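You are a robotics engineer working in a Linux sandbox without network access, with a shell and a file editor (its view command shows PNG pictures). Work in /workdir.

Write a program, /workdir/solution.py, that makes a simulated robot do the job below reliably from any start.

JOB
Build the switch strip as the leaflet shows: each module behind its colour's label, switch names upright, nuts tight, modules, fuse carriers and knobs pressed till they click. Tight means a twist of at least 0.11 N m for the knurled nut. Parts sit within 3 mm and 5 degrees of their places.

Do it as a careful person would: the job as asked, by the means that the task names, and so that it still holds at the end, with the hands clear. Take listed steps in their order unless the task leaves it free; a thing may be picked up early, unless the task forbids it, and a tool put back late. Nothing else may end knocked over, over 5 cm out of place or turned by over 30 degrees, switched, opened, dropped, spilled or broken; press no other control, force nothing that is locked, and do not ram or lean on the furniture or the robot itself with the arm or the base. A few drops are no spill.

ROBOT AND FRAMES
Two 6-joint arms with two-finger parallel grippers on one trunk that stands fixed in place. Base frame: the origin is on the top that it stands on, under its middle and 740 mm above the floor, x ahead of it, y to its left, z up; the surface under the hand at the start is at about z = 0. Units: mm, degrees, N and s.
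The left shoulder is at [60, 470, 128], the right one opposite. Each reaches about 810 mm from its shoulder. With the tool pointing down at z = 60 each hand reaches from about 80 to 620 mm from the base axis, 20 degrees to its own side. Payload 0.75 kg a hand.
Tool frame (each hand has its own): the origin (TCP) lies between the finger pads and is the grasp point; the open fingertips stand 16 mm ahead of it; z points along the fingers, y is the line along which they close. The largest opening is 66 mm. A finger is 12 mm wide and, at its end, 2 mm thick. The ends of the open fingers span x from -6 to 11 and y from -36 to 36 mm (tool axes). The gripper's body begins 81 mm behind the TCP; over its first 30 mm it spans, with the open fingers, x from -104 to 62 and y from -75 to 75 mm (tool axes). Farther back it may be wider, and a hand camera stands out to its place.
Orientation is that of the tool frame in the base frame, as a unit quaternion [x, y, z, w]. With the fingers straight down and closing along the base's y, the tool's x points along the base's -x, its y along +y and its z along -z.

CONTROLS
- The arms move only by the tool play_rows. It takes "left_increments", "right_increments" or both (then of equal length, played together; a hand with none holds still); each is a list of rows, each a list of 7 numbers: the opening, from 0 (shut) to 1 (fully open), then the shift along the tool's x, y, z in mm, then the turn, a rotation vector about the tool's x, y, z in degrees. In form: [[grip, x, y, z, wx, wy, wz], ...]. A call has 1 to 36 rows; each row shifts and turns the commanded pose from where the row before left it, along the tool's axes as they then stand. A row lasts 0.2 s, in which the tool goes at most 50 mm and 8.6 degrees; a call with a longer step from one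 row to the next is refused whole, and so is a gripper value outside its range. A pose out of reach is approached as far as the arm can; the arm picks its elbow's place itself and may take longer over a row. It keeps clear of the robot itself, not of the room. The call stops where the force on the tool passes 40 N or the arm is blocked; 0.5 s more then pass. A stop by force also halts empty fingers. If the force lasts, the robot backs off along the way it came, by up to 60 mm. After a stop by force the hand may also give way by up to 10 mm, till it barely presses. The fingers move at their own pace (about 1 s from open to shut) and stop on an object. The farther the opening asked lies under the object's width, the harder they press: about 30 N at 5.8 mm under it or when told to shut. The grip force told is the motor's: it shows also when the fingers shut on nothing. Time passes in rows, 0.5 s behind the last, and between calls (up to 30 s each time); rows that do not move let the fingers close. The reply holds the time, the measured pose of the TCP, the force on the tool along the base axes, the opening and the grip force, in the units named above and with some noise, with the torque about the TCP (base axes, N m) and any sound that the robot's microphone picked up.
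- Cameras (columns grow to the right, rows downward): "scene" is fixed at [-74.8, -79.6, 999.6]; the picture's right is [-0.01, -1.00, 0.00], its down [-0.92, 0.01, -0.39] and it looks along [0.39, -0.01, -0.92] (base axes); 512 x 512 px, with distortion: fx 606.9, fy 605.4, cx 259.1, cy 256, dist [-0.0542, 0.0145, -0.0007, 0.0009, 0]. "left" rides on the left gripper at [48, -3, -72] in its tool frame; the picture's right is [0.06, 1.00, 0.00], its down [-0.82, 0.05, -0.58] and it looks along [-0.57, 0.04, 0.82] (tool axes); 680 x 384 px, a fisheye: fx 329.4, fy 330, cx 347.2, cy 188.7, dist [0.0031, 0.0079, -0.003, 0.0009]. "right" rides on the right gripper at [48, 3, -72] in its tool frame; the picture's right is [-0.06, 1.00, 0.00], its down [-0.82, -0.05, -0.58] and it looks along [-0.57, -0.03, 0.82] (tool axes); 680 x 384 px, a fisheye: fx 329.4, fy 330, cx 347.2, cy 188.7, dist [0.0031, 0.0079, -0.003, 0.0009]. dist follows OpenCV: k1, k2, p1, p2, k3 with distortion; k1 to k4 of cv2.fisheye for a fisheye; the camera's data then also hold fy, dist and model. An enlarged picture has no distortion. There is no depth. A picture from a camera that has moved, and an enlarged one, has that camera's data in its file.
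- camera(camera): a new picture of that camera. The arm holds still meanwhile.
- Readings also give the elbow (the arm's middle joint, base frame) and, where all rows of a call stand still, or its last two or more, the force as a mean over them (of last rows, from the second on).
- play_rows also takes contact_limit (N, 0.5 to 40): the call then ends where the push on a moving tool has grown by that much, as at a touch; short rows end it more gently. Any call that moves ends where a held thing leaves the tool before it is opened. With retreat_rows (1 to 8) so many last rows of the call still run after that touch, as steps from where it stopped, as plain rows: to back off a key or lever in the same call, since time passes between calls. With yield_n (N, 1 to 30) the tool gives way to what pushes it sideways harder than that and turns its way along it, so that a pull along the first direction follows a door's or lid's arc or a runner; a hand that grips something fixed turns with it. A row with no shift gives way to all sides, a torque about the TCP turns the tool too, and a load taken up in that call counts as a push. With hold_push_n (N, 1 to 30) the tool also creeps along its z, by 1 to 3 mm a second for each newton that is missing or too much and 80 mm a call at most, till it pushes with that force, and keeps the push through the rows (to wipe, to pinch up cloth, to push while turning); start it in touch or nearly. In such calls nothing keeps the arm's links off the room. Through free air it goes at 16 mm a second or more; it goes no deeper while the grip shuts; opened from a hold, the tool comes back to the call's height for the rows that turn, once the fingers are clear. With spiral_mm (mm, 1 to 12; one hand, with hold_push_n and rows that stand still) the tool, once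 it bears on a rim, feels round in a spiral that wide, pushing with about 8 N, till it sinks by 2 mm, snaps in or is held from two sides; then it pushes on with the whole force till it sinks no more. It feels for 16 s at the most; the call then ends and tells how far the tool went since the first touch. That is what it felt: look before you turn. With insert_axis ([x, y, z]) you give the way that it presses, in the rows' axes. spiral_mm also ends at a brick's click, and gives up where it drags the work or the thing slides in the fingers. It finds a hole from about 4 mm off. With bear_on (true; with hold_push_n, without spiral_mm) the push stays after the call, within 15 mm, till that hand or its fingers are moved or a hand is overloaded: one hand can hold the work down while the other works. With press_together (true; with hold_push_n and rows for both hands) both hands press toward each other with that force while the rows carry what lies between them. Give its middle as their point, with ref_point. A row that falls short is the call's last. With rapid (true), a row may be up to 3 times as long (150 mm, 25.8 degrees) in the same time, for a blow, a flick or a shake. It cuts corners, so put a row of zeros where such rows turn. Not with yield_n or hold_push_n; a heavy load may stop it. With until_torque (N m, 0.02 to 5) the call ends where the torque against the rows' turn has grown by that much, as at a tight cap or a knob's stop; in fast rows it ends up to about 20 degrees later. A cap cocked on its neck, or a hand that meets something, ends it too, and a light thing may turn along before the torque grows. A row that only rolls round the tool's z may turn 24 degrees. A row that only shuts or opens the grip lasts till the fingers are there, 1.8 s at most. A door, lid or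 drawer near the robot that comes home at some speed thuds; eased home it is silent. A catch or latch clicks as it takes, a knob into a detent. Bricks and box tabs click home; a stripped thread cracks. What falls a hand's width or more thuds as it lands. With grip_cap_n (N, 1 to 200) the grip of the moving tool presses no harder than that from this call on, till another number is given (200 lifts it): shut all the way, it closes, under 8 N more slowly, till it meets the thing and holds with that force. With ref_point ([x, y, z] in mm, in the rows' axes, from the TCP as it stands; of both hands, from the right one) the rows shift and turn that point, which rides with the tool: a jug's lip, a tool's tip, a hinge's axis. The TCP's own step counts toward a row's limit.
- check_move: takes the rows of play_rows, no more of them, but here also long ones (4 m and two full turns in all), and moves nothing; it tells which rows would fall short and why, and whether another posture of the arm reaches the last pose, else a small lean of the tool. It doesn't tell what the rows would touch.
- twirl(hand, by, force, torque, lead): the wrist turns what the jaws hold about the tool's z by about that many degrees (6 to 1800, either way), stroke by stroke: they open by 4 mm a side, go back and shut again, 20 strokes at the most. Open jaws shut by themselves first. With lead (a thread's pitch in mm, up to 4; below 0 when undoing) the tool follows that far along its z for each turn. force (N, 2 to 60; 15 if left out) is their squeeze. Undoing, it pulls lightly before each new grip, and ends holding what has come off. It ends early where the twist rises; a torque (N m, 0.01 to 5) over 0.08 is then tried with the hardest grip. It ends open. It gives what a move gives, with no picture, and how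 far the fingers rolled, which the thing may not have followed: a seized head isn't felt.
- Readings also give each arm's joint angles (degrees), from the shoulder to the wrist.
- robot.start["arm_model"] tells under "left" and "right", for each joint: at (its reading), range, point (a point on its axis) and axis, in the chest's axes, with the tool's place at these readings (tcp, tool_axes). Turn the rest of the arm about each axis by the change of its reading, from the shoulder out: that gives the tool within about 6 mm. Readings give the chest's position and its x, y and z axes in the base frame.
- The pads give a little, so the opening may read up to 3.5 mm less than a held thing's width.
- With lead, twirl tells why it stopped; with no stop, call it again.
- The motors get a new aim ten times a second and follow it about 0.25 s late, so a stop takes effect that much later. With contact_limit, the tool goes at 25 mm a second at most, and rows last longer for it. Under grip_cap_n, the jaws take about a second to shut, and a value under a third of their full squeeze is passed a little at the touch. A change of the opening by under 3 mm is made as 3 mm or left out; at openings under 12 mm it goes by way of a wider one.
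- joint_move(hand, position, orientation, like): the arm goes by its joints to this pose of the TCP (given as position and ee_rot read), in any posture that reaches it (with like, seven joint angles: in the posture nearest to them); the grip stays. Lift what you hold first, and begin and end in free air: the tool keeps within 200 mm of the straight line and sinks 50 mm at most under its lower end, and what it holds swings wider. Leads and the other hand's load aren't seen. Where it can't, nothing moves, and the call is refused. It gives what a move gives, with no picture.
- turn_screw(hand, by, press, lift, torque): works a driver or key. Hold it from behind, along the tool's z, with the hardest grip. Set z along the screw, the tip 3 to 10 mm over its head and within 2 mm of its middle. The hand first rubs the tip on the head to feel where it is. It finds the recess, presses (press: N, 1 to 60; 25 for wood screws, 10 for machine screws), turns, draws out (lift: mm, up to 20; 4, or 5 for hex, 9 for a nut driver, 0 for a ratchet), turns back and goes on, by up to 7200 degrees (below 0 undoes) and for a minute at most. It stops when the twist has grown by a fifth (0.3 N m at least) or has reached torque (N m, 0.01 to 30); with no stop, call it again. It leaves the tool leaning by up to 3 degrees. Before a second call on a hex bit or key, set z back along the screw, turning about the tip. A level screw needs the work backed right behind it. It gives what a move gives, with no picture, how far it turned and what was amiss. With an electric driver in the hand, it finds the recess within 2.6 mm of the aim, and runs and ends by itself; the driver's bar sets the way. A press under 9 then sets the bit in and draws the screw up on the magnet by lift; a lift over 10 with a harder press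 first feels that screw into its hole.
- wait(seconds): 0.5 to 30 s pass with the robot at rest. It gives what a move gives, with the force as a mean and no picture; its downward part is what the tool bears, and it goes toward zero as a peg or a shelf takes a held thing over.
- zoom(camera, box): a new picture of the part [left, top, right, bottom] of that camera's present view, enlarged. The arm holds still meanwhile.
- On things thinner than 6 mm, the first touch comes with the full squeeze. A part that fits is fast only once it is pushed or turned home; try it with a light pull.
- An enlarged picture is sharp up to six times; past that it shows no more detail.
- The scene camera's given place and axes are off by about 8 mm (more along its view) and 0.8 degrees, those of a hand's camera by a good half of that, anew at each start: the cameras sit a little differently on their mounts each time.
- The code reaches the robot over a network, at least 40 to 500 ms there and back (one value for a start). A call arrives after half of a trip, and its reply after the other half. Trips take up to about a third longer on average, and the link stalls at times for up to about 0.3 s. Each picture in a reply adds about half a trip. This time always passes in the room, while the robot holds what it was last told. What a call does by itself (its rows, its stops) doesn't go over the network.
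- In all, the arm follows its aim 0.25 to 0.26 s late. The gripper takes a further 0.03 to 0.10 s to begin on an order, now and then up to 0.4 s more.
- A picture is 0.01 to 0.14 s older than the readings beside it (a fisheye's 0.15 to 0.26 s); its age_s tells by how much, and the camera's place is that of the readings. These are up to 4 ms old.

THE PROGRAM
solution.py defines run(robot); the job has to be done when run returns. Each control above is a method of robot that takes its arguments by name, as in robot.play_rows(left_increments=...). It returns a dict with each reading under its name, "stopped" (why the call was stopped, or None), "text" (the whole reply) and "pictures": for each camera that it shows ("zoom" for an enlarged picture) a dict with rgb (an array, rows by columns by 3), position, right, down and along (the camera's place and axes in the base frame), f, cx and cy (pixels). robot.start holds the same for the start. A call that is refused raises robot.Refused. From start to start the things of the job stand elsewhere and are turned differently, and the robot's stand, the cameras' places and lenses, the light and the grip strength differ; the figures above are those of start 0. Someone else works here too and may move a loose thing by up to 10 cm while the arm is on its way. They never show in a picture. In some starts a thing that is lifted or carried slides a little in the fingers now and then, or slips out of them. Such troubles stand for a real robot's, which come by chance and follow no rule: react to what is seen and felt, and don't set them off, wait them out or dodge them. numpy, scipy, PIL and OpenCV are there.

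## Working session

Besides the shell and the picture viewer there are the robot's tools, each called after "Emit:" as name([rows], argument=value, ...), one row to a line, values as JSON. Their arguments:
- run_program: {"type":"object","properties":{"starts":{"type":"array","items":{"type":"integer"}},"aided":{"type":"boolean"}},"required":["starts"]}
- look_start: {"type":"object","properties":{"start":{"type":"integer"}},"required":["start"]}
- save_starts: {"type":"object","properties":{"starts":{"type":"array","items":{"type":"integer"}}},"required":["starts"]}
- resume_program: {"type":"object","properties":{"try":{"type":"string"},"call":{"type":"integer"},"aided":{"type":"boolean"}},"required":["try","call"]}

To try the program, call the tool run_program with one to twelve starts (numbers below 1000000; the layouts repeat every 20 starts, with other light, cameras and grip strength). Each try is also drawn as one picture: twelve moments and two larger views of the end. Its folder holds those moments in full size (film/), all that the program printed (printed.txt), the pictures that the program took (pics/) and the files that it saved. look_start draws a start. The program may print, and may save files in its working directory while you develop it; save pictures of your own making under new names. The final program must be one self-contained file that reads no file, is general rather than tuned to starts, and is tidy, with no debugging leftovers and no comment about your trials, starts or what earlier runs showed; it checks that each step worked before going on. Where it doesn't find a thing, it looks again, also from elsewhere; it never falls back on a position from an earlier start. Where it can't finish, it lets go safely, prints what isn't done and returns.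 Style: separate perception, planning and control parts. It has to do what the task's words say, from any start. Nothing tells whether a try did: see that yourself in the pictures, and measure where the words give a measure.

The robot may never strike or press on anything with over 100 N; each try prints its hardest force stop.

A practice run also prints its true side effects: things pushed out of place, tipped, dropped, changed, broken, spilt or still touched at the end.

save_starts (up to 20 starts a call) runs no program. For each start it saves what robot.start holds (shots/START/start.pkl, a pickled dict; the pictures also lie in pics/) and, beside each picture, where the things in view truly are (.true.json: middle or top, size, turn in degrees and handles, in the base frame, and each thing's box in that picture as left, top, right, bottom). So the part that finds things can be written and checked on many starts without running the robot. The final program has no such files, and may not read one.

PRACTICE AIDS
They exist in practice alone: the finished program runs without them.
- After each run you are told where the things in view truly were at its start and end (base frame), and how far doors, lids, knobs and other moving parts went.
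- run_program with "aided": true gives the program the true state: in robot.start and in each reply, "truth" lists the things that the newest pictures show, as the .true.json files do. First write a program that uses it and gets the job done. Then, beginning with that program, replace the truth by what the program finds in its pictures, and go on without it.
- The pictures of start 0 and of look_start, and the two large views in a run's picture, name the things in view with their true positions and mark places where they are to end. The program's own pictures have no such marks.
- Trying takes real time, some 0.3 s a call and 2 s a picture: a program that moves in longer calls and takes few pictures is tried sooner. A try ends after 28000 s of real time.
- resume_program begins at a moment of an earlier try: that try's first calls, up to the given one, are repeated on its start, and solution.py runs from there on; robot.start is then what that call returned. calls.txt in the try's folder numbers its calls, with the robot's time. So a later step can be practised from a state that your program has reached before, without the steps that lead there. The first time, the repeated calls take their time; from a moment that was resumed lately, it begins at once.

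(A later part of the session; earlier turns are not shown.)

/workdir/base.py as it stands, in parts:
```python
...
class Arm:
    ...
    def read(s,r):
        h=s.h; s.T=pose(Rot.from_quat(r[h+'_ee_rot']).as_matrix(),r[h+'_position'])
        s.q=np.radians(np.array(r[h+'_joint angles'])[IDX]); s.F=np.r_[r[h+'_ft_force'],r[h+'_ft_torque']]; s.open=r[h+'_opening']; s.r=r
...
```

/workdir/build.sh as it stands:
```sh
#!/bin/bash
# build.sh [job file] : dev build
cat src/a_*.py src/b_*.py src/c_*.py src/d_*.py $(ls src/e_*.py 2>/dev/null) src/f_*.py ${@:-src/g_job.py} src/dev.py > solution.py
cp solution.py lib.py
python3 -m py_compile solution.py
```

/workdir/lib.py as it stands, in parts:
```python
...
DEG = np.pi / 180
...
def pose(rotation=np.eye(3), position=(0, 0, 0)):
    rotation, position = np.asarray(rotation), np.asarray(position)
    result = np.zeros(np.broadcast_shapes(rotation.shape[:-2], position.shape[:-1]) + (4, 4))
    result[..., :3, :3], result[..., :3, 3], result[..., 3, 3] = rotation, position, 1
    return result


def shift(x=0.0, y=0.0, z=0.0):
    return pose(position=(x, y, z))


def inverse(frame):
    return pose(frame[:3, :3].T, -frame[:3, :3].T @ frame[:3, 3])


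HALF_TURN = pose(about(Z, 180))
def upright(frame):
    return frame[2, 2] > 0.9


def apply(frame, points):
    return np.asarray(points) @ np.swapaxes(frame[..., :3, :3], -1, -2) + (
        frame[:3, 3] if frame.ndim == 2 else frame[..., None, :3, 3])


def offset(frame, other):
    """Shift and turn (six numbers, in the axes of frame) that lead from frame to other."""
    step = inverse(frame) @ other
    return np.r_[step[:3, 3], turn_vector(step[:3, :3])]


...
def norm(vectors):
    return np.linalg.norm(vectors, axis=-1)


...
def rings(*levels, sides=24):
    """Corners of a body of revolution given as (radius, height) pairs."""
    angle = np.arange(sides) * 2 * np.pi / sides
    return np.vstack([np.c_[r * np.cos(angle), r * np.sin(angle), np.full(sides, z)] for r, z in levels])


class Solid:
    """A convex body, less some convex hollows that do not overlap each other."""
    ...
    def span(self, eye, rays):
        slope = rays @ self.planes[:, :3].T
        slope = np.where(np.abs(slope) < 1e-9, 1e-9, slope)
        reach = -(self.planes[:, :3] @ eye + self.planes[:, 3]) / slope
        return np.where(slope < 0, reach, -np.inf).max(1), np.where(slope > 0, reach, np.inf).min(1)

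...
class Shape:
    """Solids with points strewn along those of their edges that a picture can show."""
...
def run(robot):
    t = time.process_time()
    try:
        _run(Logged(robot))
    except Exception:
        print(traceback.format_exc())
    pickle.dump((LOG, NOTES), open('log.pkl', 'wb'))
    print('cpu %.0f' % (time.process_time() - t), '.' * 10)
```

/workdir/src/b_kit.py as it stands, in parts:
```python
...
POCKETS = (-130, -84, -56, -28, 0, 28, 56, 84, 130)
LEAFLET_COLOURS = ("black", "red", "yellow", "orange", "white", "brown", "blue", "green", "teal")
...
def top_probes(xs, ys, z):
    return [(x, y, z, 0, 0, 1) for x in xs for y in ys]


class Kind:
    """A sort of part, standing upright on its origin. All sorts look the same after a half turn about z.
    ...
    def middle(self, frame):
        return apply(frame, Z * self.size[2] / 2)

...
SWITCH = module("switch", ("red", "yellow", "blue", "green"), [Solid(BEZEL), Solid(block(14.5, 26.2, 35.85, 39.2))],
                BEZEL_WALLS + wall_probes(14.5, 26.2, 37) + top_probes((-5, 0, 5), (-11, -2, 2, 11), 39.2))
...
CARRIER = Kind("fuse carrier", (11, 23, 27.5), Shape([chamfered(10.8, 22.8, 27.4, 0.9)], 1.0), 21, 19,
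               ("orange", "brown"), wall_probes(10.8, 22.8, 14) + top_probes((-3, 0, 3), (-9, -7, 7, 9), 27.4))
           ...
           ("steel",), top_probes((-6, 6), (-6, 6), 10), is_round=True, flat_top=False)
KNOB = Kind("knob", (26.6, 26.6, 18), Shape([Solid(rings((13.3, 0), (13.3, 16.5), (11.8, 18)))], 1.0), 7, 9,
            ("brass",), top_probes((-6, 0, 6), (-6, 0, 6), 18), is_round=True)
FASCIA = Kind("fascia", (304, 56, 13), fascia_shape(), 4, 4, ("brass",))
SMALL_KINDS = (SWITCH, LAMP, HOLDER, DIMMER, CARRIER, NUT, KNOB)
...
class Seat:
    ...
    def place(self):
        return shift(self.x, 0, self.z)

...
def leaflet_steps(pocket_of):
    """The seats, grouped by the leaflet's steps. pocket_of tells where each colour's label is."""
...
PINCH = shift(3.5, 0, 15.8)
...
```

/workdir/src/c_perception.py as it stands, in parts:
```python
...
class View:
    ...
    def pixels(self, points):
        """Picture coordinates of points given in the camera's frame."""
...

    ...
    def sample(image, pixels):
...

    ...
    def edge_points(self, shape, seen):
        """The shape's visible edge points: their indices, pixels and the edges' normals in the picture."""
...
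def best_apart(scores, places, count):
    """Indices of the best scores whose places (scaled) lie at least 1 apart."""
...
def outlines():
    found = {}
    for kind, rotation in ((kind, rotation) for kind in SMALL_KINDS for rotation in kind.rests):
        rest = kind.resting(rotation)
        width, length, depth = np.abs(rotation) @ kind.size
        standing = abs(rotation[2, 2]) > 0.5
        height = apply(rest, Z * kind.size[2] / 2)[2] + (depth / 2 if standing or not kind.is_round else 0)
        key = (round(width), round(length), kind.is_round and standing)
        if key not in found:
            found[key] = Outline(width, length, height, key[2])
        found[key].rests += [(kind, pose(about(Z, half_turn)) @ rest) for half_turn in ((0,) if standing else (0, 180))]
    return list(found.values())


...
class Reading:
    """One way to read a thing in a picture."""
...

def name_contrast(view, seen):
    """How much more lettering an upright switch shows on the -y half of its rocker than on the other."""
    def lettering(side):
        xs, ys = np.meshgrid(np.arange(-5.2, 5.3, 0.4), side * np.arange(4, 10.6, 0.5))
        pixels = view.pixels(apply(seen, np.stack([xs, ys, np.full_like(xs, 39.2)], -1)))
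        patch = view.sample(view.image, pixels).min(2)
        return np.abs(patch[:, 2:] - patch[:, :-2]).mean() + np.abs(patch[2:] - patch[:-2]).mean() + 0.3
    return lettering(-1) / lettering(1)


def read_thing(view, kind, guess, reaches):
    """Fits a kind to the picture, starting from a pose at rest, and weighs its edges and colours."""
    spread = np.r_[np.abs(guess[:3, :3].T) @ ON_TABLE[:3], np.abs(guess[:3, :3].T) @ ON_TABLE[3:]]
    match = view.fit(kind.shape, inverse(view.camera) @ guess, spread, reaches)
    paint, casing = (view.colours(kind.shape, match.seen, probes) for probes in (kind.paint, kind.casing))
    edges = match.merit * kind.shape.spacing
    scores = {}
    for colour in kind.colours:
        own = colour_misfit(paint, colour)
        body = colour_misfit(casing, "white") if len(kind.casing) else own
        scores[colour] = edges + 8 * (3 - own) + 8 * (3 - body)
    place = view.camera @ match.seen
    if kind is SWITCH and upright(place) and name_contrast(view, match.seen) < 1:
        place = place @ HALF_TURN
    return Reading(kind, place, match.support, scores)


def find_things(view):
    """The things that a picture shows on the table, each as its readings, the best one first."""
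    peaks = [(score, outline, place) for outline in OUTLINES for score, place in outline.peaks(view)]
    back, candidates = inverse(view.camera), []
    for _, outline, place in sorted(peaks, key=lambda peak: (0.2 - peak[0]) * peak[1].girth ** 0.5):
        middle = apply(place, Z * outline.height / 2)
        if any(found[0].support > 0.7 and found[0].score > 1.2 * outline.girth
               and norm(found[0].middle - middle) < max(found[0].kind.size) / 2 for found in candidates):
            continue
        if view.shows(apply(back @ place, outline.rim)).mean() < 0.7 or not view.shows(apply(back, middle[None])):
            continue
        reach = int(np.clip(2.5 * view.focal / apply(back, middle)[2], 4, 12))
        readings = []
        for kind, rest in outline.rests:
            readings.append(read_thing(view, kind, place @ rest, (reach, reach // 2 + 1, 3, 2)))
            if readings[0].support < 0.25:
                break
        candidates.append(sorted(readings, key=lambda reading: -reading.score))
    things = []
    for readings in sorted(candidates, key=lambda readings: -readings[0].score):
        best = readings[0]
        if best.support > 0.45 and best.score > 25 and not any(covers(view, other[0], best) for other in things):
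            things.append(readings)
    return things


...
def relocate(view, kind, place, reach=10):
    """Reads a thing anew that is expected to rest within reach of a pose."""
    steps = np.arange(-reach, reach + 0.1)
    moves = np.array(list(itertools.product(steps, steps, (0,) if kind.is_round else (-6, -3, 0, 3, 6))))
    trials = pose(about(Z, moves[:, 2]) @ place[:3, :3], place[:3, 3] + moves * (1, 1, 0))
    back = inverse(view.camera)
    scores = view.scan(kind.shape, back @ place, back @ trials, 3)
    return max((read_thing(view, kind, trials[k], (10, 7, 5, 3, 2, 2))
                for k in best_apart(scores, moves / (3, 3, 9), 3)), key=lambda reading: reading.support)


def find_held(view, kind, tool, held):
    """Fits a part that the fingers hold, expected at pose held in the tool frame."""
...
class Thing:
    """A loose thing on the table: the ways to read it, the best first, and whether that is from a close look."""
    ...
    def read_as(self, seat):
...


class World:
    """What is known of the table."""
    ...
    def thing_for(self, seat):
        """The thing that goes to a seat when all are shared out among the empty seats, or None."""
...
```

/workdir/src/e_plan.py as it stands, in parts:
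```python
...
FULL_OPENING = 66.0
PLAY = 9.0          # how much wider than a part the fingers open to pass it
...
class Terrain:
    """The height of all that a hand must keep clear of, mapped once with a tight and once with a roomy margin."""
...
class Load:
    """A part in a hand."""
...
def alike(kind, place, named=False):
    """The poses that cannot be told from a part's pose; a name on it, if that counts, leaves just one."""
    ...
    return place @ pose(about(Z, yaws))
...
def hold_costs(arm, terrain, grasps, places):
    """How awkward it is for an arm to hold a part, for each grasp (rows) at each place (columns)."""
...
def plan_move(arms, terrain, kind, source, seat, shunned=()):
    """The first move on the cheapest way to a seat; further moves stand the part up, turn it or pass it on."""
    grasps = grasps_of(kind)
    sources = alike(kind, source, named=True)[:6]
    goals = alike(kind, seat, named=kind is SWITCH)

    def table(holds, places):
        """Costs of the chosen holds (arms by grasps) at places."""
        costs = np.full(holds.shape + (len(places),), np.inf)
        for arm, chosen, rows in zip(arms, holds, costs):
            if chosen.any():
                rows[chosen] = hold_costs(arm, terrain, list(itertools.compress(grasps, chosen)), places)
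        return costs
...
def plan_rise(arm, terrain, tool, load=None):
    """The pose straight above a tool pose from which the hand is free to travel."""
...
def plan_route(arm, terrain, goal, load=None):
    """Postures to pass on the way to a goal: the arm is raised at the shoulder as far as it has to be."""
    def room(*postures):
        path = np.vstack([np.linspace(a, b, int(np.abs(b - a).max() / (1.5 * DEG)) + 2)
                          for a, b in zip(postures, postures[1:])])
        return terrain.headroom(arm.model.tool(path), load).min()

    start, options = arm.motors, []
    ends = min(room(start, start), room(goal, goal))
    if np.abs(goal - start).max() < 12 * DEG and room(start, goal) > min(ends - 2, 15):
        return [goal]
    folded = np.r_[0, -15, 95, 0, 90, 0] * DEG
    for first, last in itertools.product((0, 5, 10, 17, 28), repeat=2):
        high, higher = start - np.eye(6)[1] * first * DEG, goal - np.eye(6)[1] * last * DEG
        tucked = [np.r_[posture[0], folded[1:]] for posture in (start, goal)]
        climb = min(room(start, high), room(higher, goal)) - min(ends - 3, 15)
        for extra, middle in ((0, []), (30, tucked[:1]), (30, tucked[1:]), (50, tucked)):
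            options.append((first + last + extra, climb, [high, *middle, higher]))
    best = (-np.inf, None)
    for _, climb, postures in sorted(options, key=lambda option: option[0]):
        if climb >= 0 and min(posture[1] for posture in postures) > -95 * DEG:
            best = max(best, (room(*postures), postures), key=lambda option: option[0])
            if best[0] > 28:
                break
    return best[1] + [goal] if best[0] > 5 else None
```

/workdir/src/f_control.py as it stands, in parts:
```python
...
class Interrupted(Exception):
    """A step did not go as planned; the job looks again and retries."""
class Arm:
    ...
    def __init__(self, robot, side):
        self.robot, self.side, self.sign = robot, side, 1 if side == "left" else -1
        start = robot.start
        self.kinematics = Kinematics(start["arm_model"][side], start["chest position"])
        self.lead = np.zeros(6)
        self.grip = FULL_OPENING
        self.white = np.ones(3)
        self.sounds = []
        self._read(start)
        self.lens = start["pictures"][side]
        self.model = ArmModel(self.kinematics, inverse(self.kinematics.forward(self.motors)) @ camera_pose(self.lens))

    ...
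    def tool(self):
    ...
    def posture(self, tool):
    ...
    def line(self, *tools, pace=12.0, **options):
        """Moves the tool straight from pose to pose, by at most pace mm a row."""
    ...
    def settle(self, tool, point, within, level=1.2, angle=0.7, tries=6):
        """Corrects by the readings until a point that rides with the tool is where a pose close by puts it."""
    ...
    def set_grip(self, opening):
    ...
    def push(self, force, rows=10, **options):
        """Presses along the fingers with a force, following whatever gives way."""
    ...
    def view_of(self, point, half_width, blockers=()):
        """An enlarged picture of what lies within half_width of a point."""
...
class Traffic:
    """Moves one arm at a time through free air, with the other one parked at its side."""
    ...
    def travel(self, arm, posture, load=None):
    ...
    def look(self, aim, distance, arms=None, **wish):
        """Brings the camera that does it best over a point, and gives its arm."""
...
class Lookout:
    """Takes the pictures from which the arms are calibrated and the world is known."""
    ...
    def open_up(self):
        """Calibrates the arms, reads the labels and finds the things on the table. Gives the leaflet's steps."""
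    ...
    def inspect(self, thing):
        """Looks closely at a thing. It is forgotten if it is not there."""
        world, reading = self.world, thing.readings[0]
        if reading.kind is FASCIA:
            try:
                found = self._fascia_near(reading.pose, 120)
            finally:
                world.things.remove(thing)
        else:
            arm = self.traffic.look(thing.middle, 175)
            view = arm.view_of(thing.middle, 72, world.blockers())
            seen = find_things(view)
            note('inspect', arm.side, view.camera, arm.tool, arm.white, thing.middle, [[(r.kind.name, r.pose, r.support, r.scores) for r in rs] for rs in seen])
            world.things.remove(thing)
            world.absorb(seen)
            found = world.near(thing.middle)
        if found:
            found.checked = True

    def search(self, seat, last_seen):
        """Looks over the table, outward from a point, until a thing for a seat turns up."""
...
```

```bash
cd /workdir && python3 - <<'E'
p='src/b_kit.py'; s=open(p).read()
a=s.index('KNOB = Kind('); b=s.index('FASCIA = Kind(')
s=s[:a]+'''KNOB = Kind("knob", (26.8, 26.8, 18),
            Shape([Solid(rings((13.4, 0), (13.4, 17), (12, 18), sides=36), crease=25)], 2.0,
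                  shows=lambda p: abs(p[2] - 17) > 0.01), 7, 9,
            ("brass",), top_probes((-6, 0, 6), (-6, 0, 6), 18), is_round=True)
'''+s[b:]
open(p,'w').write(s)

p='src/c_perception.py'; s=open(p).read()
s=s.replace('''        height = apply(rest, Z * kind.size[2] / 2)[2] + (depth / 2 if standing or not kind.is_round else 0)
''','''        height = apply(rest, Z * kind.size[2] / 2)[2] + (depth / 2 if standing or not kind.is_round else 0)
        if kind.is_round and standing:
            corners = apply(rest, kind.shape.corners)
            width = length = 2 * norm(corners[corners[:, 2] > height - 0.1, :2]).max()
''')
a=s.index('def name_contrast'); b=s.index('def read_thing')
s=s[:a]+'''def lettering(view, seen, xs, ys, z):
    """A patch of a part's top as a picture in which white lettering stands out."""
    xs, ys = np.meshgrid(xs, ys)
    return view.sample(view.image, view.pixels(apply(seen, np.stack([xs, ys, np.full_like(xs, z)], -1)))).min(2)


def name_side(view, seen):
    """Above 0 if the name on a switch's rocker lies on its -y half."""
    def strokes(side):
        patch = lettering(view, seen, np.arange(-5.2, 5.3, 0.4), side * np.arange(4, 10.6, 0.5), 39.2)
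        return np.abs(patch[:, 2:] - patch[:, :-2]).mean() + np.abs(patch[2:] - patch[:-2]).mean() + 0.3
    return np.log(strokes(-1) / strokes(1))


def rating_on(view, seen):
    """How plainly a carrier's top bears a rating, and a number above 0 if that reads upright.

    A rating ends in an A, which leaves the upper right corner of the lettering emptier than the lower left.
    """
    xs, ys = np.arange(-4.8, 4.81, 0.15), np.arange(-3, 3.01, 0.15)
    patch = lettering(view, seen, xs, ys, 27.4)
    ground, white = np.percentile(patch, (35, 95))
    ink = np.clip((patch - ground) / (white - ground + 1) - 0.4, 0, None) + 1e-9
    spans = [np.interp((0.02, 0.98), profile.cumsum() / profile.sum(), axis)
             for profile, axis in ((ink.sum(0), xs), (ink.sum(1), ys))]
    u, v = np.meshgrid(*((axis - span.mean()) for axis, span in zip((xs, ys), spans)))
    corners = [np.exp(-((side * u - np.ptp(spans[0]) / 2) ** 2 / 0.6 + (side * v - np.ptp(spans[1]) / 3) ** 2 / 1.0))
               for side in (-1, 1)]
    return white - ground, np.log(((ink * corners[0]).sum() + 1) / ((ink * corners[1]).sum() + 1))


'''+s[b:]
s=s.replace('''    scores = {}
    for colour in kind.colours:''','''    place, reading_way = view.camera @ match.seen, 1
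    sight = inverse(match.seen)[:3, 3] - kind.size * Z
    if kind is SWITCH and upright(place):
        reading_way = name_side(view, match.seen)
    elif kind is CARRIER and sight[2] > 0.3 * norm(sight):
        plainness, reading_way = rating_on(view, match.seen)
        edges += np.clip(plainness - 25, -15, 15)
    scores = {}
    for colour in kind.colours:''')
a=s.index('    place = view.camera @ match.seen\n    if kind is SWITCH and upright(place) and'); b=s.index('def find_things')
s=s[:a]+'''    return Reading(kind, place if reading_way > 0 else place @ HALF_TURN, match.support, scores)


'''+s[b:]
s=s.replace('''    return max((read_thing(view, kind, trials[k], (10, 7, 5, 3, 2, 2))
                for k in best_apart(scores, moves / (3, 3, 9), 3)), key=lambda reading: reading.support)
''','''    best = max((read_thing(view, kind, trials[k], (10, 7, 5, 3, 2, 2))
                for k in best_apart(scores, moves / (3, 3, 9), 3)), key=lambda reading: reading.support)
    if best.pose[:3, 1] @ place[:3, 1] < 0:
        best.pose = best.pose @ HALF_TURN
    return best
''')
open(p,'w').write(s)

p='src/e_plan.py'; s=open(p).read()
s=s.replace("goals = alike(kind, seat, named=kind is SWITCH)","goals = alike(kind, seat, named=kind in (SWITCH, CARRIER))")
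s=s.replace("- min(ends - 3, 15)\n","- min(ends - 3, 8)\n")
open(p,'w').write(s)

p='src/f_control.py'; s=open(p).read()
s=s.replace('''            arm = self.traffic.look(thing.middle, 175)
''','''            wish = {}
            if reading.kind is CARRIER and abs(reading.pose[2, 2]) < 0.5:
                # Only its rating tells the top of a lying carrier from the bottom: look at one end.
                axis = np.arctan2(reading.pose[1, 2], reading.pose[0, 2]) / DEG
                wish = dict(yaw=(axis + 90) % 180 - 90, lean=(-15, 0), yaw_scale=20)
            arm = self.traffic.look(thing.middle, 175, **wish)
''')
s+='''class Fitter:
    """Takes parts, puts them down and fits them to the strip."""

    TOUCH = 15      # N; a descent ends at a push above the joints' friction

    def __init__(self, world, traffic):
        self.world, self.traffic = world, traffic

    def rise(self, arm, load=None):
        arm.line(plan_rise(arm, Terrain(self.world), arm.tool, load), rest=1)

    def hover(self, arm, tool, load=None):
        self.traffic.travel(arm, arm.posture(plan_rise(arm, Terrain(self.world), tool, load)), load)

    def descend(self, arm, tool, point, within, level=1.2):
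        """Comes straight down to a pose, slowly at the end, and brings a point on the tool into place."""
        if arm.tool[2, 3] > tool[2, 3] + 14:
            arm.line(shift(z=arm.tool[2, 3] - tool[2, 3] - 5) @ tool, shift(z=6) @ tool, pace=5, contact_limit=self.TOUCH)
        arm.line(tool, pace=2)
        arm.settle(tool, point, within, level)

    def take(self, move, thing, colour):
        """Finds a thing once more from just above it, grips it and lifts it."""
        arm, grasp, kind = move.arm, move.grasp, thing.readings[0].kind
        arm.grip = FULL_OPENING
        self.hover(arm, move.source @ grasp.tool)
        view = arm.view(self.AHEAD) if kind is FASCIA else arm.view_of(kind.middle(move.source), 48)
        reading = relocate(view, kind, move.source)
        drift = offset(move.source, reading.pose)
        trace('relocate', view, kind, reading.pose, f'{reading.support:.2f}', drift / U)
        if reading.support < 0.5:
            raise Interrupted("it is no longer where it was")
        if norm(drift[:3]) > 2.5 and np.isinf(hold_costs(arm, Terrain(self.world, thing), [grasp], reading.pose[None])):
            raise Interrupted("it has moved")
        arm.set_grip(grasp.width + PLAY)
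        self.descend(arm, reading.pose @ grasp.tool, PINCH[:3, 3], 0.8)
        arm.set_grip(0)
        say('shut', arm, offset(reading.pose @ grasp.tool, arm.tool) / U)
        if not -4.5 < arm.opening - grasp.width < 2.5:
            raise Interrupted("the fingers did not close on it")
        self.world.things.remove(thing)
        return Load(kind, grasp, inverse(grasp.tool))

    AHEAD = (130, 0, 560, 330)

    def check_hold(self, arm, load):
        """Sees how a part sits in the fingers; it may have slid."""
        kind = load.kind
        view = arm.view(self.AHEAD) if kind is FASCIA else arm.view_of(kind.middle(arm.tool @ load.held), 42)
        match = find_held(view, kind, arm.tool, load.held)
        trace('held', view, kind, view.camera @ match.seen, f'{match.support:.2f}', offset(inverse(load.grasp.tool), arm.model.mount @ match.seen) / U)
        if match.support < 0.3:
            raise Interrupted("it does not sit in the fingers as it should")
        load.held = arm.model.mount @ match.seen

    def let_go(self, arm, width):
        arm.set_grip(width + PLAY)

    def put_down(self, arm, load, place):
        self.hover(arm, place @ inverse(load.held), load)
        self.check_hold(arm, load)
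        self.descend(arm, place @ inverse(load.held), load.held[:3, 3], 3.0, level=0.6)
        say('down', arm, offset(place, arm.tool @ load.held) / U)
        self.let_go(arm, load.grasp.width)

    def enter(self, arm, load, seat, goal):
        """Lines a part up over its seat and feels it into the mouth."""
        for attempt in range(3):
            self.check_hold(arm, load)
            self.descend(arm, shift(z=seat.entry + 2.5) @ goal @ inverse(load.held), load.held[:3, 3], 0.45)
            say('lined', arm, offset(goal, arm.tool @ load.held) / U)
            arm.push(8, rows=2, spiral_mm=2 + attempt / 2)
            say('felt', arm, offset(goal, arm.tool @ load.held) / U)
            if offset(goal, arm.tool @ load.held)[2] < seat.entry - 3:
                return
            arm.push(1)
            self.rise(arm, load)
        raise Interrupted("it does not go in")

    def press_home(self, arm, load, seat, goal):
        for force in (14, 20, 24):
            if arm.sounds:
                break
            arm.push(force)
            say(f'push{force}', arm, offset(goal, arm.tool @ load.held) / U)
        arm.push(1)
        say('eased', arm, offset(goal, arm.tool @ load.held) / U)
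        self.let_go(arm, load.grasp.width)

    def fit(self, arm, load, seat, goal):
        self.hover(arm, goal @ inverse(load.held), load)
        arm.sounds.clear()
        self.enter(arm, load, seat, goal)
        self.press_home(arm, load, seat, goal)


'''
open(p,'w').write(s)
E
cat > src/g_job.py <<'E'
# ======================================================================================================
# The job
# ======================================================================================================

class Job:
    def __init__(self, robot):
        self.world = World()
        self.traffic = Traffic(robot, self.world)
        self.lookout = Lookout(self.world, self.traffic)
        self.fitter = Fitter(self.world, self.traffic)
        self.steps = []

    def find(self, seat, last_seen):
        """The thing for a seat, fresh from a close look."""
        while (thing := self.world.thing_for(seat)) and not thing.checked:
            last_seen = thing.middle
            self.lookout.inspect(thing)
        if thing is None:
            self.lookout.search(seat, last_seen)
            thing = self.world.thing_for(seat)
        if thing is None:
            raise Interrupted("it is nowhere to be seen")
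        return thing

    def fill(self, seat):
        """Brings a seat's part home, by way of the table if it has to be stood up, turned or passed on."""
        world, fitter = self.world, self.fitter
        last_seen = world.strip[:3, 3]
        for _ in range(6):
            thing = self.find(seat, last_seen)
            reading = thing.read_as(seat)
            thing.readings.sort(key=lambda one: one is not reading)
            move = plan_move(self.traffic.arms, Terrain(world, thing), seat.kind, reading.pose, world.strip @ seat.place)
            if move is None:
                raise Interrupted("no way to take it")
            say(f'== {seat} {"fit" if move.is_final else "stage"} {move.cost:.1f}', move.arm, reading.middle, move.target[:3, 3])
            thing.checked = False
            load = fitter.take(move, thing, seat.colour)
            fitter.rise(move.arm, load)
            if move.is_final:
                fitter.fit(move.arm, load, seat, move.target)
                seat.filled = True
                fitter.rise(move.arm)
                return
            fitter.put_down(move.arm, load, move.target)
            world.things.append(Thing([Reading(seat.kind, move.target, reading.support, reading.scores)]))
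            last_seen = move.target[:3, 3]
            fitter.rise(move.arm)

    def run(self):
        if not self.steps:
            self.steps = self.lookout.open_up()
        for step in self.steps[:3]:
            for seat in step:
                if not seat.filled:
                    checkpoint(self)
                    self.fill(seat)
        checkpoint(self)


def run(robot):
    job = Job(robot)
    restore(job)
    job.run()
E
cat > src/dev.py <<'E'


# ---- development logging
import pickle, time, traceback, os
np.set_printoptions(precision=1, suppress=True, linewidth=170)
U = np.array([1, 1, 1, DEG, DEG, DEG])
LOG, NOTES, TEXT = [], [], []
RESUME = open('/workdir/resume.txt').read().split() if os.path.exists('/workdir/resume.txt') else None
BASE = int(RESUME[1]) if RESUME else 0
class Logged:
    def __init__(self, robot):
        self._r = robot; self.start = robot.start; self.Refused = robot.Refused
        if RESUME:
            self.start = {**pickle.load(open(f'/workdir/runs/{RESUME[0]}/log.pkl', 'rb'))[0][0][2], **{k: v for k, v in robot.start.items() if k not in ('pictures', 'arm_model')}}
            self.first = pickle.load(open(f'/workdir/runs/{RESUME[0]}/log.pkl', 'rb'))[0][0][2]
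        LOG.append(('start', None, self.first if RESUME else robot.start))
    def __getattr__(self, name):
        f = getattr(self._r, name)
        def call(**kw):
            try:
                r = f(**kw)
            except self.Refused as e:
                LOG.append((name, kw, dict(refused=str(e)))); raise
            lite = dict(r); lite['pictures'] = {c: {k: v for k, v in p.items() if k != 'rgb'} for c, p in r['pictures'].items()}
            LOG.append((name, kw, lite))
            return r
        return call
def note(*a): NOTES.append((len(LOG) - 1,) + a)
def log(*a): TEXT.append(f'{BASE + len(LOG) - 1:4d} ' + ' '.join(map(str, a)))
def say(tag, arm, *a):
    r = arm.reply; t = [l[:110] for l in r['text'].split('\n') if not l.startswith(('left', 'right', 'chest', 'clock', 'stopped', 'truth'))]
    log(tag, arm.side[0], *a, 'F', arm.force, 'op', arm.opening, (r.get('stopped') or '')[:90], *t)
def trace(tag, view, kind, place, *a):
    log(tag, *a); note(tag, kind.name, view.camera, place)
    im = np.clip(view.image, 0, 255).astype(np.uint8)[:, :, ::-1].copy()
    for p in view.edge_points(kind.shape, inverse(view.camera) @ place)[1]: cv2.circle(im, (int(p[0] * 16), int(p[1] * 16)), 16, (255, 0, 255), -1, cv2.LINE_AA, 4)
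    cv2.imwrite(f'o{BASE + len(LOG) - 1:04d}_{tag}.jpg', im)
KINDS = {k.name: k for k in SMALL_KINDS + (FASCIA,)}
def checkpoint(job):
    w = job.world
    note('state', BASE + len(LOG) - 1, dict(strip=w.strip, leaflet=w.leaflet, filled=[s.filled for s in w.seats], out=[a.side for a in job.traffic.out],
         things=[[(r.kind.name, r.pose, r.support, r.scores) for r in t.readings] for t in w.things],
         arms={a.side: (a.model.errors.copy(), a.model.stated_mount, a.white, a.lead.copy(), a.grip) for a in job.traffic.arms}))
    log('checkpoint')
def load_state(job, s):
    w = job.world; w.strip, w.leaflet = s['strip'], s['leaflet']
    job.steps = leaflet_steps(dict(zip(LEAFLET_COLOURS, POCKETS))); w.seats = sum(job.steps, [])
    for seat, f in zip(w.seats, s['filled']): seat.filled = f
    w.things = [Thing([Reading(KINDS[r[0]], *r[1:]) for r in t]) for t in s['things']]
    job.traffic.out = {a for a in job.traffic.arms if a.side in s['out']}
    for a in job.traffic.arms: a.model.errors, a.model.stated_mount, a.white, a.lead, a.grip = s['arms'][a.side]
def restore(job):
    if RESUME:
        load_state(job, [n[3] for n in pickle.load(open(f'/workdir/runs/{RESUME[0]}/log.pkl', 'rb'))[1] if n[1] == 'state' and n[2] == BASE][-1])
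_run = run
def run(robot):
    t = time.process_time()
    try:
        _run(Logged(robot))
    except Exception:
        print(traceback.format_exc()[-700:])
    pickle.dump((LOG, NOTES), open('log.pkl', 'wb'))
    open('text.txt', 'w').write('\n'.join(TEXT) + '\n')
    print('cpu %.0f' % (time.process_time() - t))
E
./build.sh && echo ok
```

```text
ok
```

Emit:
run_program(starts=[20,33], aided=true)

```text
start 20: the program ran to its end; ended at 180 s after 67 calls; force stops 0; side effects: strip hob switch is still touched; picture: runs/018_start20/film.png
truly, at the start (base frame, mm): brass fascia middle [446.0, -132.0, 7.0], turned -89.0 degrees; red switch module middle [432.0, -339.0, 20.0], turned -100.0 degrees; yellow switch module middle [363.0, 101.0, 20.0], turned -115.0 degrees; blue switch module middle [139.0, 102.0, 20.0], turned -93.0 degrees; green switch module middle [254.0, 78.0, 20.0], turned -85.0 degrees; white pilot lamp middle [327.0, -411.0, 12.0], turned 113.0 degrees; orange fuse holder middle [284.0, 201.0, 12.0], turned 50.0 degrees; brown fuse holder middle [206.0, -229.0, 12.0], turned -44.0 degrees; black dimmer module middle [138.0, -285.0, 30.0], turned -119.0 degrees; teal dimmer module middle [415.0, 177.0, 12.0], turned -7.0 degrees; orange fuse carrier middle [311.0, -299.0, 14.0], turned -55.0 degrees; brown fuse carrier middle [298.0, -228.0, 14.0], turned -125.0 degrees; knurled nut middle [287.0, -6.0, 5.0], turned -113.0 degrees; knurled nut middle [293.0, -75.0, 5.0], turned -108.0 degrees; dimmer knob middle [292.0, -156.0, 9.0], turned -111.0 degrees; dimmer knob middle [231.0, 2.0, 9.0], turned -82.0 degrees
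truly, at the end (base frame, mm): brass fascia middle [446.0, -132.0, 7.0], turned -89.0 degrees; red switch module middle [352.0, -20.0, 64.0], turned -90.0 degrees; yellow switch module middle [363.0, 101.0, 20.0], turned -115.0 degrees; blue switch module middle [139.0, 102.0, 20.0], turned -93.0 degrees; green switch module middle [254.0, 78.0, 20.0], turned -85.0 degrees; white pilot lamp middle [327.0, -411.0, 12.0], turned 113.0 degrees; orange fuse holder middle [284.0, 201.0, 12.0], turned 50.0 degrees; brown fuse holder middle [206.0, -229.0, 12.0], turned -44.0 degrees; black dimmer module middle [138.0, -285.0, 30.0], turned -119.0 degrees; teal dimmer module middle [415.0, 177.0, 12.0], turned -7.0 degrees; orange fuse carrier middle [311.0, -299.0, 14.0], turned -55.0 degrees; brown fuse carrier middle [298.0, -228.0, 14.0], turned -125.0 degrees; knurled nut middle [287.0, -6.0, 5.0], turned -113.0 degrees; knurled nut middle [293.0, -75.0, 5.0], turned -108.0 degrees; dimmer knob middle [292.0, -156.0, 9.0], turned -111.0 degrees; dimmer knob middle [231.0, 2.0, 9.0], turned -82.0 degrees
^^^^^^^^^^^^^^^^^^^^^^^^^^^^^^^^^^^^^^^^^^^^^^^^^^^^^^^^^^^^^^^^^^^^^^^^^^^^^^^^^^
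  File "solution.py", line 1375, in line
    self.follow(self.posture(np.array(path[1:])), **options)
    ~~~~~~~~~~~^^^^^^^^^^^^^^^^^^^^^^^^^^^^^^^^^^^^^^^^^^^^^
  File "solution.py", line 1347, in follow
    self._play(np.array(commands + commands[-1:] * rest), **options)
    ~~~~~~~~~~^^^^^^^^^^^^^^^^^^^^^^^^^^^^^^^^^^^^^^^^^^^^^^^^^^^^^^
  File "solution.py", line 1335, in _play
    raise Interrupted(self.reply["stopped"])
<run_path>.Interrupted: stopped in row 3 (right hand): the force on the tool changed by as much as was asked; the commanded pose now lies on the row's line, as far along as the tool got

cpu 35

start 33: the program ran to its end; ended at 186 s after 63 calls; force stops 0; side effects: strip hob switch is still touched; picture: runs/018_start33/film.png
truly, at the start (base frame, mm): brass fascia middle [410.0, -136.0, 7.0], turned -92.0 degrees; red switch module middle [343.0, -414.0, 20.0], turned -118.0 degrees; yellow switch module middle [345.0, 104.0, 12.0], turned -118.0 degrees; blue switch module middle [150.0, 178.0, 20.0], turned -115.0 degrees; green switch module middle [245.0, 84.0, 20.0], turned -107.0 degrees; white pilot lamp middle [120.0, -190.0, 12.0], turned -152.0 degrees; orange fuse holder middle [441.0, 152.0, 12.0], turned 57.0 degrees; brown fuse holder middle [379.0, -340.0, 12.0], turned -18.0 degrees; black dimmer module middle [232.0, -303.0, 30.0], turned -118.0 degrees; teal dimmer module middle [342.0, 174.0, 12.0], turned -164.0 degrees; orange fuse carrier middle [202.0, -218.0, 6.0], turned -38.0 degrees; brown fuse carrier middle [194.0, -88.0, 14.0], turned -106.0 degrees; knurled nut middle [225.0, -135.0, 5.0], turned -103.0 degrees; knurled nut middle [262.0, -90.0, 5.0], turned -108.0 degrees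; dimmer knob middle [305.0, -215.0, 9.0], turned -85.0 degrees; dimmer knob middle [274.0, -138.0, 9.0], turned -69.0 degrees
truly, at the end (base frame, mm): brass fascia middle [410.0, -136.0, 7.0], turned -92.0 degrees; red switch module middle [353.0, -18.0, 57.0], turned -90.0 degrees; yellow switch module middle [345.0, 104.0, 12.0], turned -118.0 degrees; blue switch module middle [150.0, 178.0, 20.0], turned -115.0 degrees; green switch module middle [245.0, 84.0, 20.0], turned -107.0 degrees; white pilot lamp middle [120.0, -190.0, 12.0], turned -152.0 degrees; orange fuse holder middle [441.0, 152.0, 12.0], turned 57.0 degrees; brown fuse holder middle [379.0, -340.0, 12.0], turned -18.0 degrees; black dimmer module middle [232.0, -303.0, 30.0], turned -118.0 degrees; teal dimmer module middle [342.0, 174.0, 12.0], turned -164.0 degrees; orange fuse carrier middle [202.0, -218.0, 6.0], turned -38.0 degrees; brown fuse carrier middle [194.0, -88.0, 14.0], turned -106.0 degrees; knurled nut middle [225.0, -135.0, 5.0], turned -103.0 degrees; knurled nut middle [262.0, -90.0, 5.0], turned -108.0 degrees; dimmer knob middle [305.0, -215.0, 9.0], turned -85.0 degrees; dimmer knob middle [274.0, -138.0, 9.0], turned -69.0 degrees
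^^^^^^^^^^^^^^^^^^^^^^^^^^^^^^^^^^^^^^^^^^^^^^^^^^^^^^^^^^^^^^^^^^^^^^^^^^^^^^^^^^
  File "solution.py", line 1375, in line
    self.follow(self.posture(np.array(path[1:])), **options)
    ~~~~~~~~~~~^^^^^^^^^^^^^^^^^^^^^^^^^^^^^^^^^^^^^^^^^^^^^
  File "solution.py", line 1347, in follow
    self._play(np.array(commands + commands[-1:] * rest), **options)
    ~~~~~~~~~~^^^^^^^^^^^^^^^^^^^^^^^^^^^^^^^^^^^^^^^^^^^^^^^^^^^^^^
  File "solution.py", line 1335, in _play
    raise Interrupted(self.reply["stopped"])
<run_path>.Interrupted: stopped in row 3 (right hand): the force on the tool changed by as much as was asked; the commanded pose now lies on the row's line, as far along as the tool got

cpu 33
```

```bash
cd /workdir && cat runs/018_start20/text.txt runs/018_start33/text.txt; python3 - <<'E'
import pickle
for r in ('018_start20','018_start33'):
    L,N=pickle.load(open(f'runs/{r}/log.pkl','rb'))
    for i,l in list(enumerate(L))[-12:]:
        if l[0]=='play_rows': print(i,len(l[1].get('right_increments',[])),l[1].get('contact_limit'),l[2]['clock'],l[2]['right_position'],l[2]['right_ft_force'],l[2]['stopped'])
E
tail -3 runs/018_start20/calls.txt | cut -c1-400
```

```text
  50 checkpoint
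  53 == red switch at -84 mm fit 0.0 r [ 425.5 -345.2   16.4] [349.8 -21.1   8. ] F [-5.  -2.3  0.9] op 65.9 
  55 relocate 0.76 [ 0.4 -0.9 -0.3 -0.7  0.1  0. ]
  63 shut r [ 0.9  0.7  0.4 -0.   0.1  0.4] F [7.9 3.9 0.8] op 39.0 
  66 held 0.74 [-0.4 -0.1  0.4 -0.4 -0.4  0.4]
  50 checkpoint
  53 == red switch at -84 mm fit 0.0 r [ 341.  -412.3   16.3] [348.6 -15.1   8. ] F [-5.2 -2.1  0. ] op 66.0 
  55 relocate 0.75 [ 0.4  0.3  0.1 -0.  -0.1  0. ]
  59 shut r [0.4 0.8 1.9 0.1 0.4 0.1] F [-3.4 -2.   2.4] op 38.9 
  62 held 0.75 [-0.1  0.   1.6  0.1  0.   0.1]
56 1 None 158.5 [427.0, -335.7, 74.4] [-2.2, -1.7, 1.1] None
57 9 15 161.3 [432.6, -331.5, 47.0] [0.7, 0.8, 3.5] None
58 5 None 163.1 [430.3, -333.3, 40.9] [-0.5, 0.2, 3.2] None
59 3 None 164.5 [432.8, -332.1, 43.3] [-0.7, 0.0, -3.3] None
60 3 None 165.8 [430.7, -333.3, 40.6] [2.8, -0.2, 2.4] None
61 3 None 167.2 [431.0, -331.7, 41.6] [8.7, 4.2, -1.5] None
62 3 None 168.5 [430.6, -333.2, 41.2] [6.3, 3.5, -3.3] None
63 1 None 170.1 [430.3, -333.6, 41.4] [7.9, 3.9, 0.8] None
64 3 None 171.5 [430.7, -333.7, 61.1] [-0.6, 0.5, -5.8] None
65 28 None 177.9 [346.9, -6.7, 90.0] [-8.5, -13.2, -2.3] None
67 6 15 179.7 [346.8, -9.6, 82.9] [-6.9, -11.6, -2.5] stopped in row 3 (right hand): the force on the tool changed by as much as was asked; the commanded pose now lies on the row's line, as far along as the tool got
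52 10 None 161.0 [369.3, -399.1, 115.6] [-5.2, -2.1, 0.0] None
54 14 None 166.1 [343.3, -410.7, 73.4] [-1.3, 0.4, 2.9] None
56 1 None 168.1 [343.4, -411.7, 73.6] [-0.3, 0.0, 2.2] None
57 9 15 170.9 [345.3, -411.5, 48.3] [2.0, 0.7, 1.8] None
58 6 None 173.0 [345.0, -410.3, 40.0] [1.4, -0.5, 2.6] None
59 1 None 174.5 [344.1, -410.7, 39.3] [-3.4, -2.0, 2.4] None
60 3 None 176.1 [344.2, -410.5, 61.0] [-0.4, -0.3, -5.5] None
61 31 None 183.2 [351.3, -11.0, 87.0] [-7.3, -13.0, -2.2] None
63 5 15 185.7 [352.4, -11.6, 76.0] [5.5, 9.8, 0.2] stopped in row 3 (right hand): the force on the tool changed by as much as was asked; the commanded pose now lies on the row's line, as far along as the tool got
65 177.9 s play_rows
66 178.1 s zoom
67 179.7 s play_rows
```

```bash
cd /workdir && python3 - <<'E'
p='src/f_control.py'; s=open(p).read()
a=s.index('    def descend('); b=s.index('    def take(')
s=s[:a]+'''    def descend(self, arm, tool, point, within, level=1.2, angle=0.7):
        """Comes straight down to a pose, slowly at the end, and brings a point on the tool into place."""
        height = arm.tool[2, 3] - tool[2, 3]
        if height > 12:
            arm.line(shift(z=height - 5) @ tool, shift(z=5) @ tool, pace=6)
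            if arm.tool[2, 3] > tool[2, 3] + 10:
                raise Interrupted("something is in the way")
        arm.line(tool, pace=2)
        arm.settle(tool, point, within, level, angle)

'''+s[b:]
s=s.replace('''    TOUCH = 15      # N; a descent ends at a push above the joints' friction

''','')
s=s.replace("PINCH[:3, 3], 0.8)","PINCH[:3, 3], 1.1, angle=1.2)").replace("3.0, level=0.6)","3.0, level=0.7, angle=1.5)")
open(p,'w').write(s)
E
./build.sh
```

```text
(no output)
```

Emit:
run_program(starts=[20,33], aided=true)

```text
start 20: the program ran to its end; ended at 473 s after 183 calls; force stops 0; side effects: strip washer switch is still touched; picture: runs/019_start20/film.png
truly, at the start (base frame, mm): brass fascia middle [446.0, -132.0, 7.0], turned -89.0 degrees; red switch module middle [432.0, -339.0, 20.0], turned -100.0 degrees; yellow switch module middle [363.0, 101.0, 20.0], turned -115.0 degrees; blue switch module middle [139.0, 102.0, 20.0], turned -93.0 degrees; green switch module middle [254.0, 78.0, 20.0], turned -85.0 degrees; white pilot lamp middle [327.0, -411.0, 12.0], turned 113.0 degrees; orange fuse holder middle [284.0, 201.0, 12.0], turned 50.0 degrees; brown fuse holder middle [206.0, -229.0, 12.0], turned -44.0 degrees; black dimmer module middle [138.0, -285.0, 30.0], turned -119.0 degrees; teal dimmer module middle [415.0, 177.0, 12.0], turned -7.0 degrees; orange fuse carrier middle [311.0, -299.0, 14.0], turned -55.0 degrees; brown fuse carrier middle [298.0, -228.0, 14.0], turned -125.0 degrees; knurled nut middle [287.0, -6.0, 5.0], turned -113.0 degrees; knurled nut middle [293.0, -75.0, 5.0], turned -108.0 degrees; dimmer knob middle [292.0, -156.0, 9.0], turned -111.0 degrees; dimmer knob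 middle [231.0, 2.0, 9.0], turned -82.0 degrees
truly, at the end (base frame, mm): brass fascia middle [446.0, -132.0, 7.0], turned -89.0 degrees; red switch module middle [350.0, -16.0, 33.0], turned -90.0 degrees; yellow switch module middle [350.0, -44.0, 29.0], turned -90.0 degrees; blue switch module middle [350.0, -156.0, 29.0], turned -90.0 degrees; green switch module middle [256.0, 78.0, 20.0], turned -85.0 degrees; white pilot lamp middle [327.0, -411.0, 12.0], turned 113.0 degrees; orange fuse holder middle [284.0, 201.0, 12.0], turned 50.0 degrees; brown fuse holder middle [206.0, -229.0, 12.0], turned -44.0 degrees; black dimmer module middle [138.0, -285.0, 30.0], turned -119.0 degrees; teal dimmer module middle [415.0, 177.0, 12.0], turned -7.0 degrees; orange fuse carrier middle [311.0, -299.0, 14.0], turned -55.0 degrees; brown fuse carrier middle [298.0, -228.0, 14.0], turned -125.0 degrees; knurled nut middle [287.0, -6.0, 5.0], turned -113.0 degrees; knurled nut middle [293.0, -75.0, 5.0], turned -108.0 degrees; dimmer knob middle [292.0, -156.0, 9.0], turned -111.0 degrees; dimmer knob middle [231.0, 2.0, 9.0], turned -82.0 degrees
Traceback (most recent call last):
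  File "solution.py", line 1816, in run
    _run(Logged(robot))
    ~~~~^^^^^^^^^^^^^^^
  File "solution.py", line 1757, in run
    job.run()
    ~~~~~~~^^
  File "solution.py", line 1750, in run
    self.fill(seat)
    ~~~~~~~~~^^^^^^
  File "solution.py", line 1731, in fill
    load = fitter.take(move, thing, seat.colour)
  File "solution.py", line 1637, in take
    raise Interrupted("the fingers did not close on it")
<run_path>.Interrupted: the fingers did not close on it

cpu 40

start 33: the program ran to its end; ended at 271 s after 99 calls; force stops 0; side effects: none; picture: runs/019_start33/film.png
truly, at the start (base frame, mm): brass fascia middle [410.0, -136.0, 7.0], turned -92.0 degrees; red switch module middle [343.0, -414.0, 20.0], turned -118.0 degrees; yellow switch module middle [345.0, 104.0, 12.0], turned -118.0 degrees; blue switch module middle [150.0, 178.0, 20.0], turned -115.0 degrees; green switch module middle [245.0, 84.0, 20.0], turned -107.0 degrees; white pilot lamp middle [120.0, -190.0, 12.0], turned -152.0 degrees; orange fuse holder middle [441.0, 152.0, 12.0], turned 57.0 degrees; brown fuse holder middle [379.0, -340.0, 12.0], turned -18.0 degrees; black dimmer module middle [232.0, -303.0, 30.0], turned -118.0 degrees; teal dimmer module middle [342.0, 174.0, 12.0], turned -164.0 degrees; orange fuse carrier middle [202.0, -218.0, 6.0], turned -38.0 degrees; brown fuse carrier middle [194.0, -88.0, 14.0], turned -106.0 degrees; knurled nut middle [225.0, -135.0, 5.0], turned -103.0 degrees; knurled nut middle [262.0, -90.0, 5.0], turned -108.0 degrees; dimmer knob middle [305.0, -215.0, 9.0], turned -85.0 degrees; dimmer knob middle [274.0, -138.0, 9.0], turned -69.0 degrees
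truly, at the end (base frame, mm): brass fascia middle [410.0, -136.0, 7.0], turned -92.0 degrees; red switch module middle [350.0, -16.0, 34.0], turned -90.0 degrees; yellow switch module middle [345.0, 104.0, 12.0], turned -118.0 degrees; blue switch module middle [150.0, 178.0, 20.0], turned -115.0 degrees; green switch module middle [245.0, 84.0, 20.0], turned -107.0 degrees; white pilot lamp middle [120.0, -190.0, 12.0], turned -152.0 degrees; orange fuse holder middle [441.0, 152.0, 12.0], turned 57.0 degrees; brown fuse holder middle [379.0, -340.0, 12.0], turned -18.0 degrees; black dimmer module middle [232.0, -303.0, 30.0], turned -118.0 degrees; teal dimmer module middle [342.0, 174.0, 12.0], turned -164.0 degrees; orange fuse carrier middle [202.0, -218.0, 6.0], turned -38.0 degrees; brown fuse carrier middle [194.0, -88.0, 14.0], turned -106.0 degrees; knurled nut middle [225.0, -135.0, 5.0], turned -103.0 degrees; knurled nut middle [262.0, -90.0, 5.0], turned -108.0 degrees; dimmer knob middle [305.0, -215.0, 9.0], turned -85.0 degrees; dimmer knob middle [274.0, -138.0, 9.0], turned -69.0 degrees
Traceback (most recent call last):
  File "solution.py", line 1816, in run
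    _run(Logged(robot))
    ~~~~^^^^^^^^^^^^^^^
  File "solution.py", line 1757, in run
    job.run()
    ~~~~~~~^^
  File "solution.py", line 1750, in run
    self.fill(seat)
    ~~~~~~~~~^^^^^^
  File "solution.py", line 1728, in fill
    raise Interrupted("no way to take it")
<run_path>.Interrupted: no way to take it

cpu 53
```

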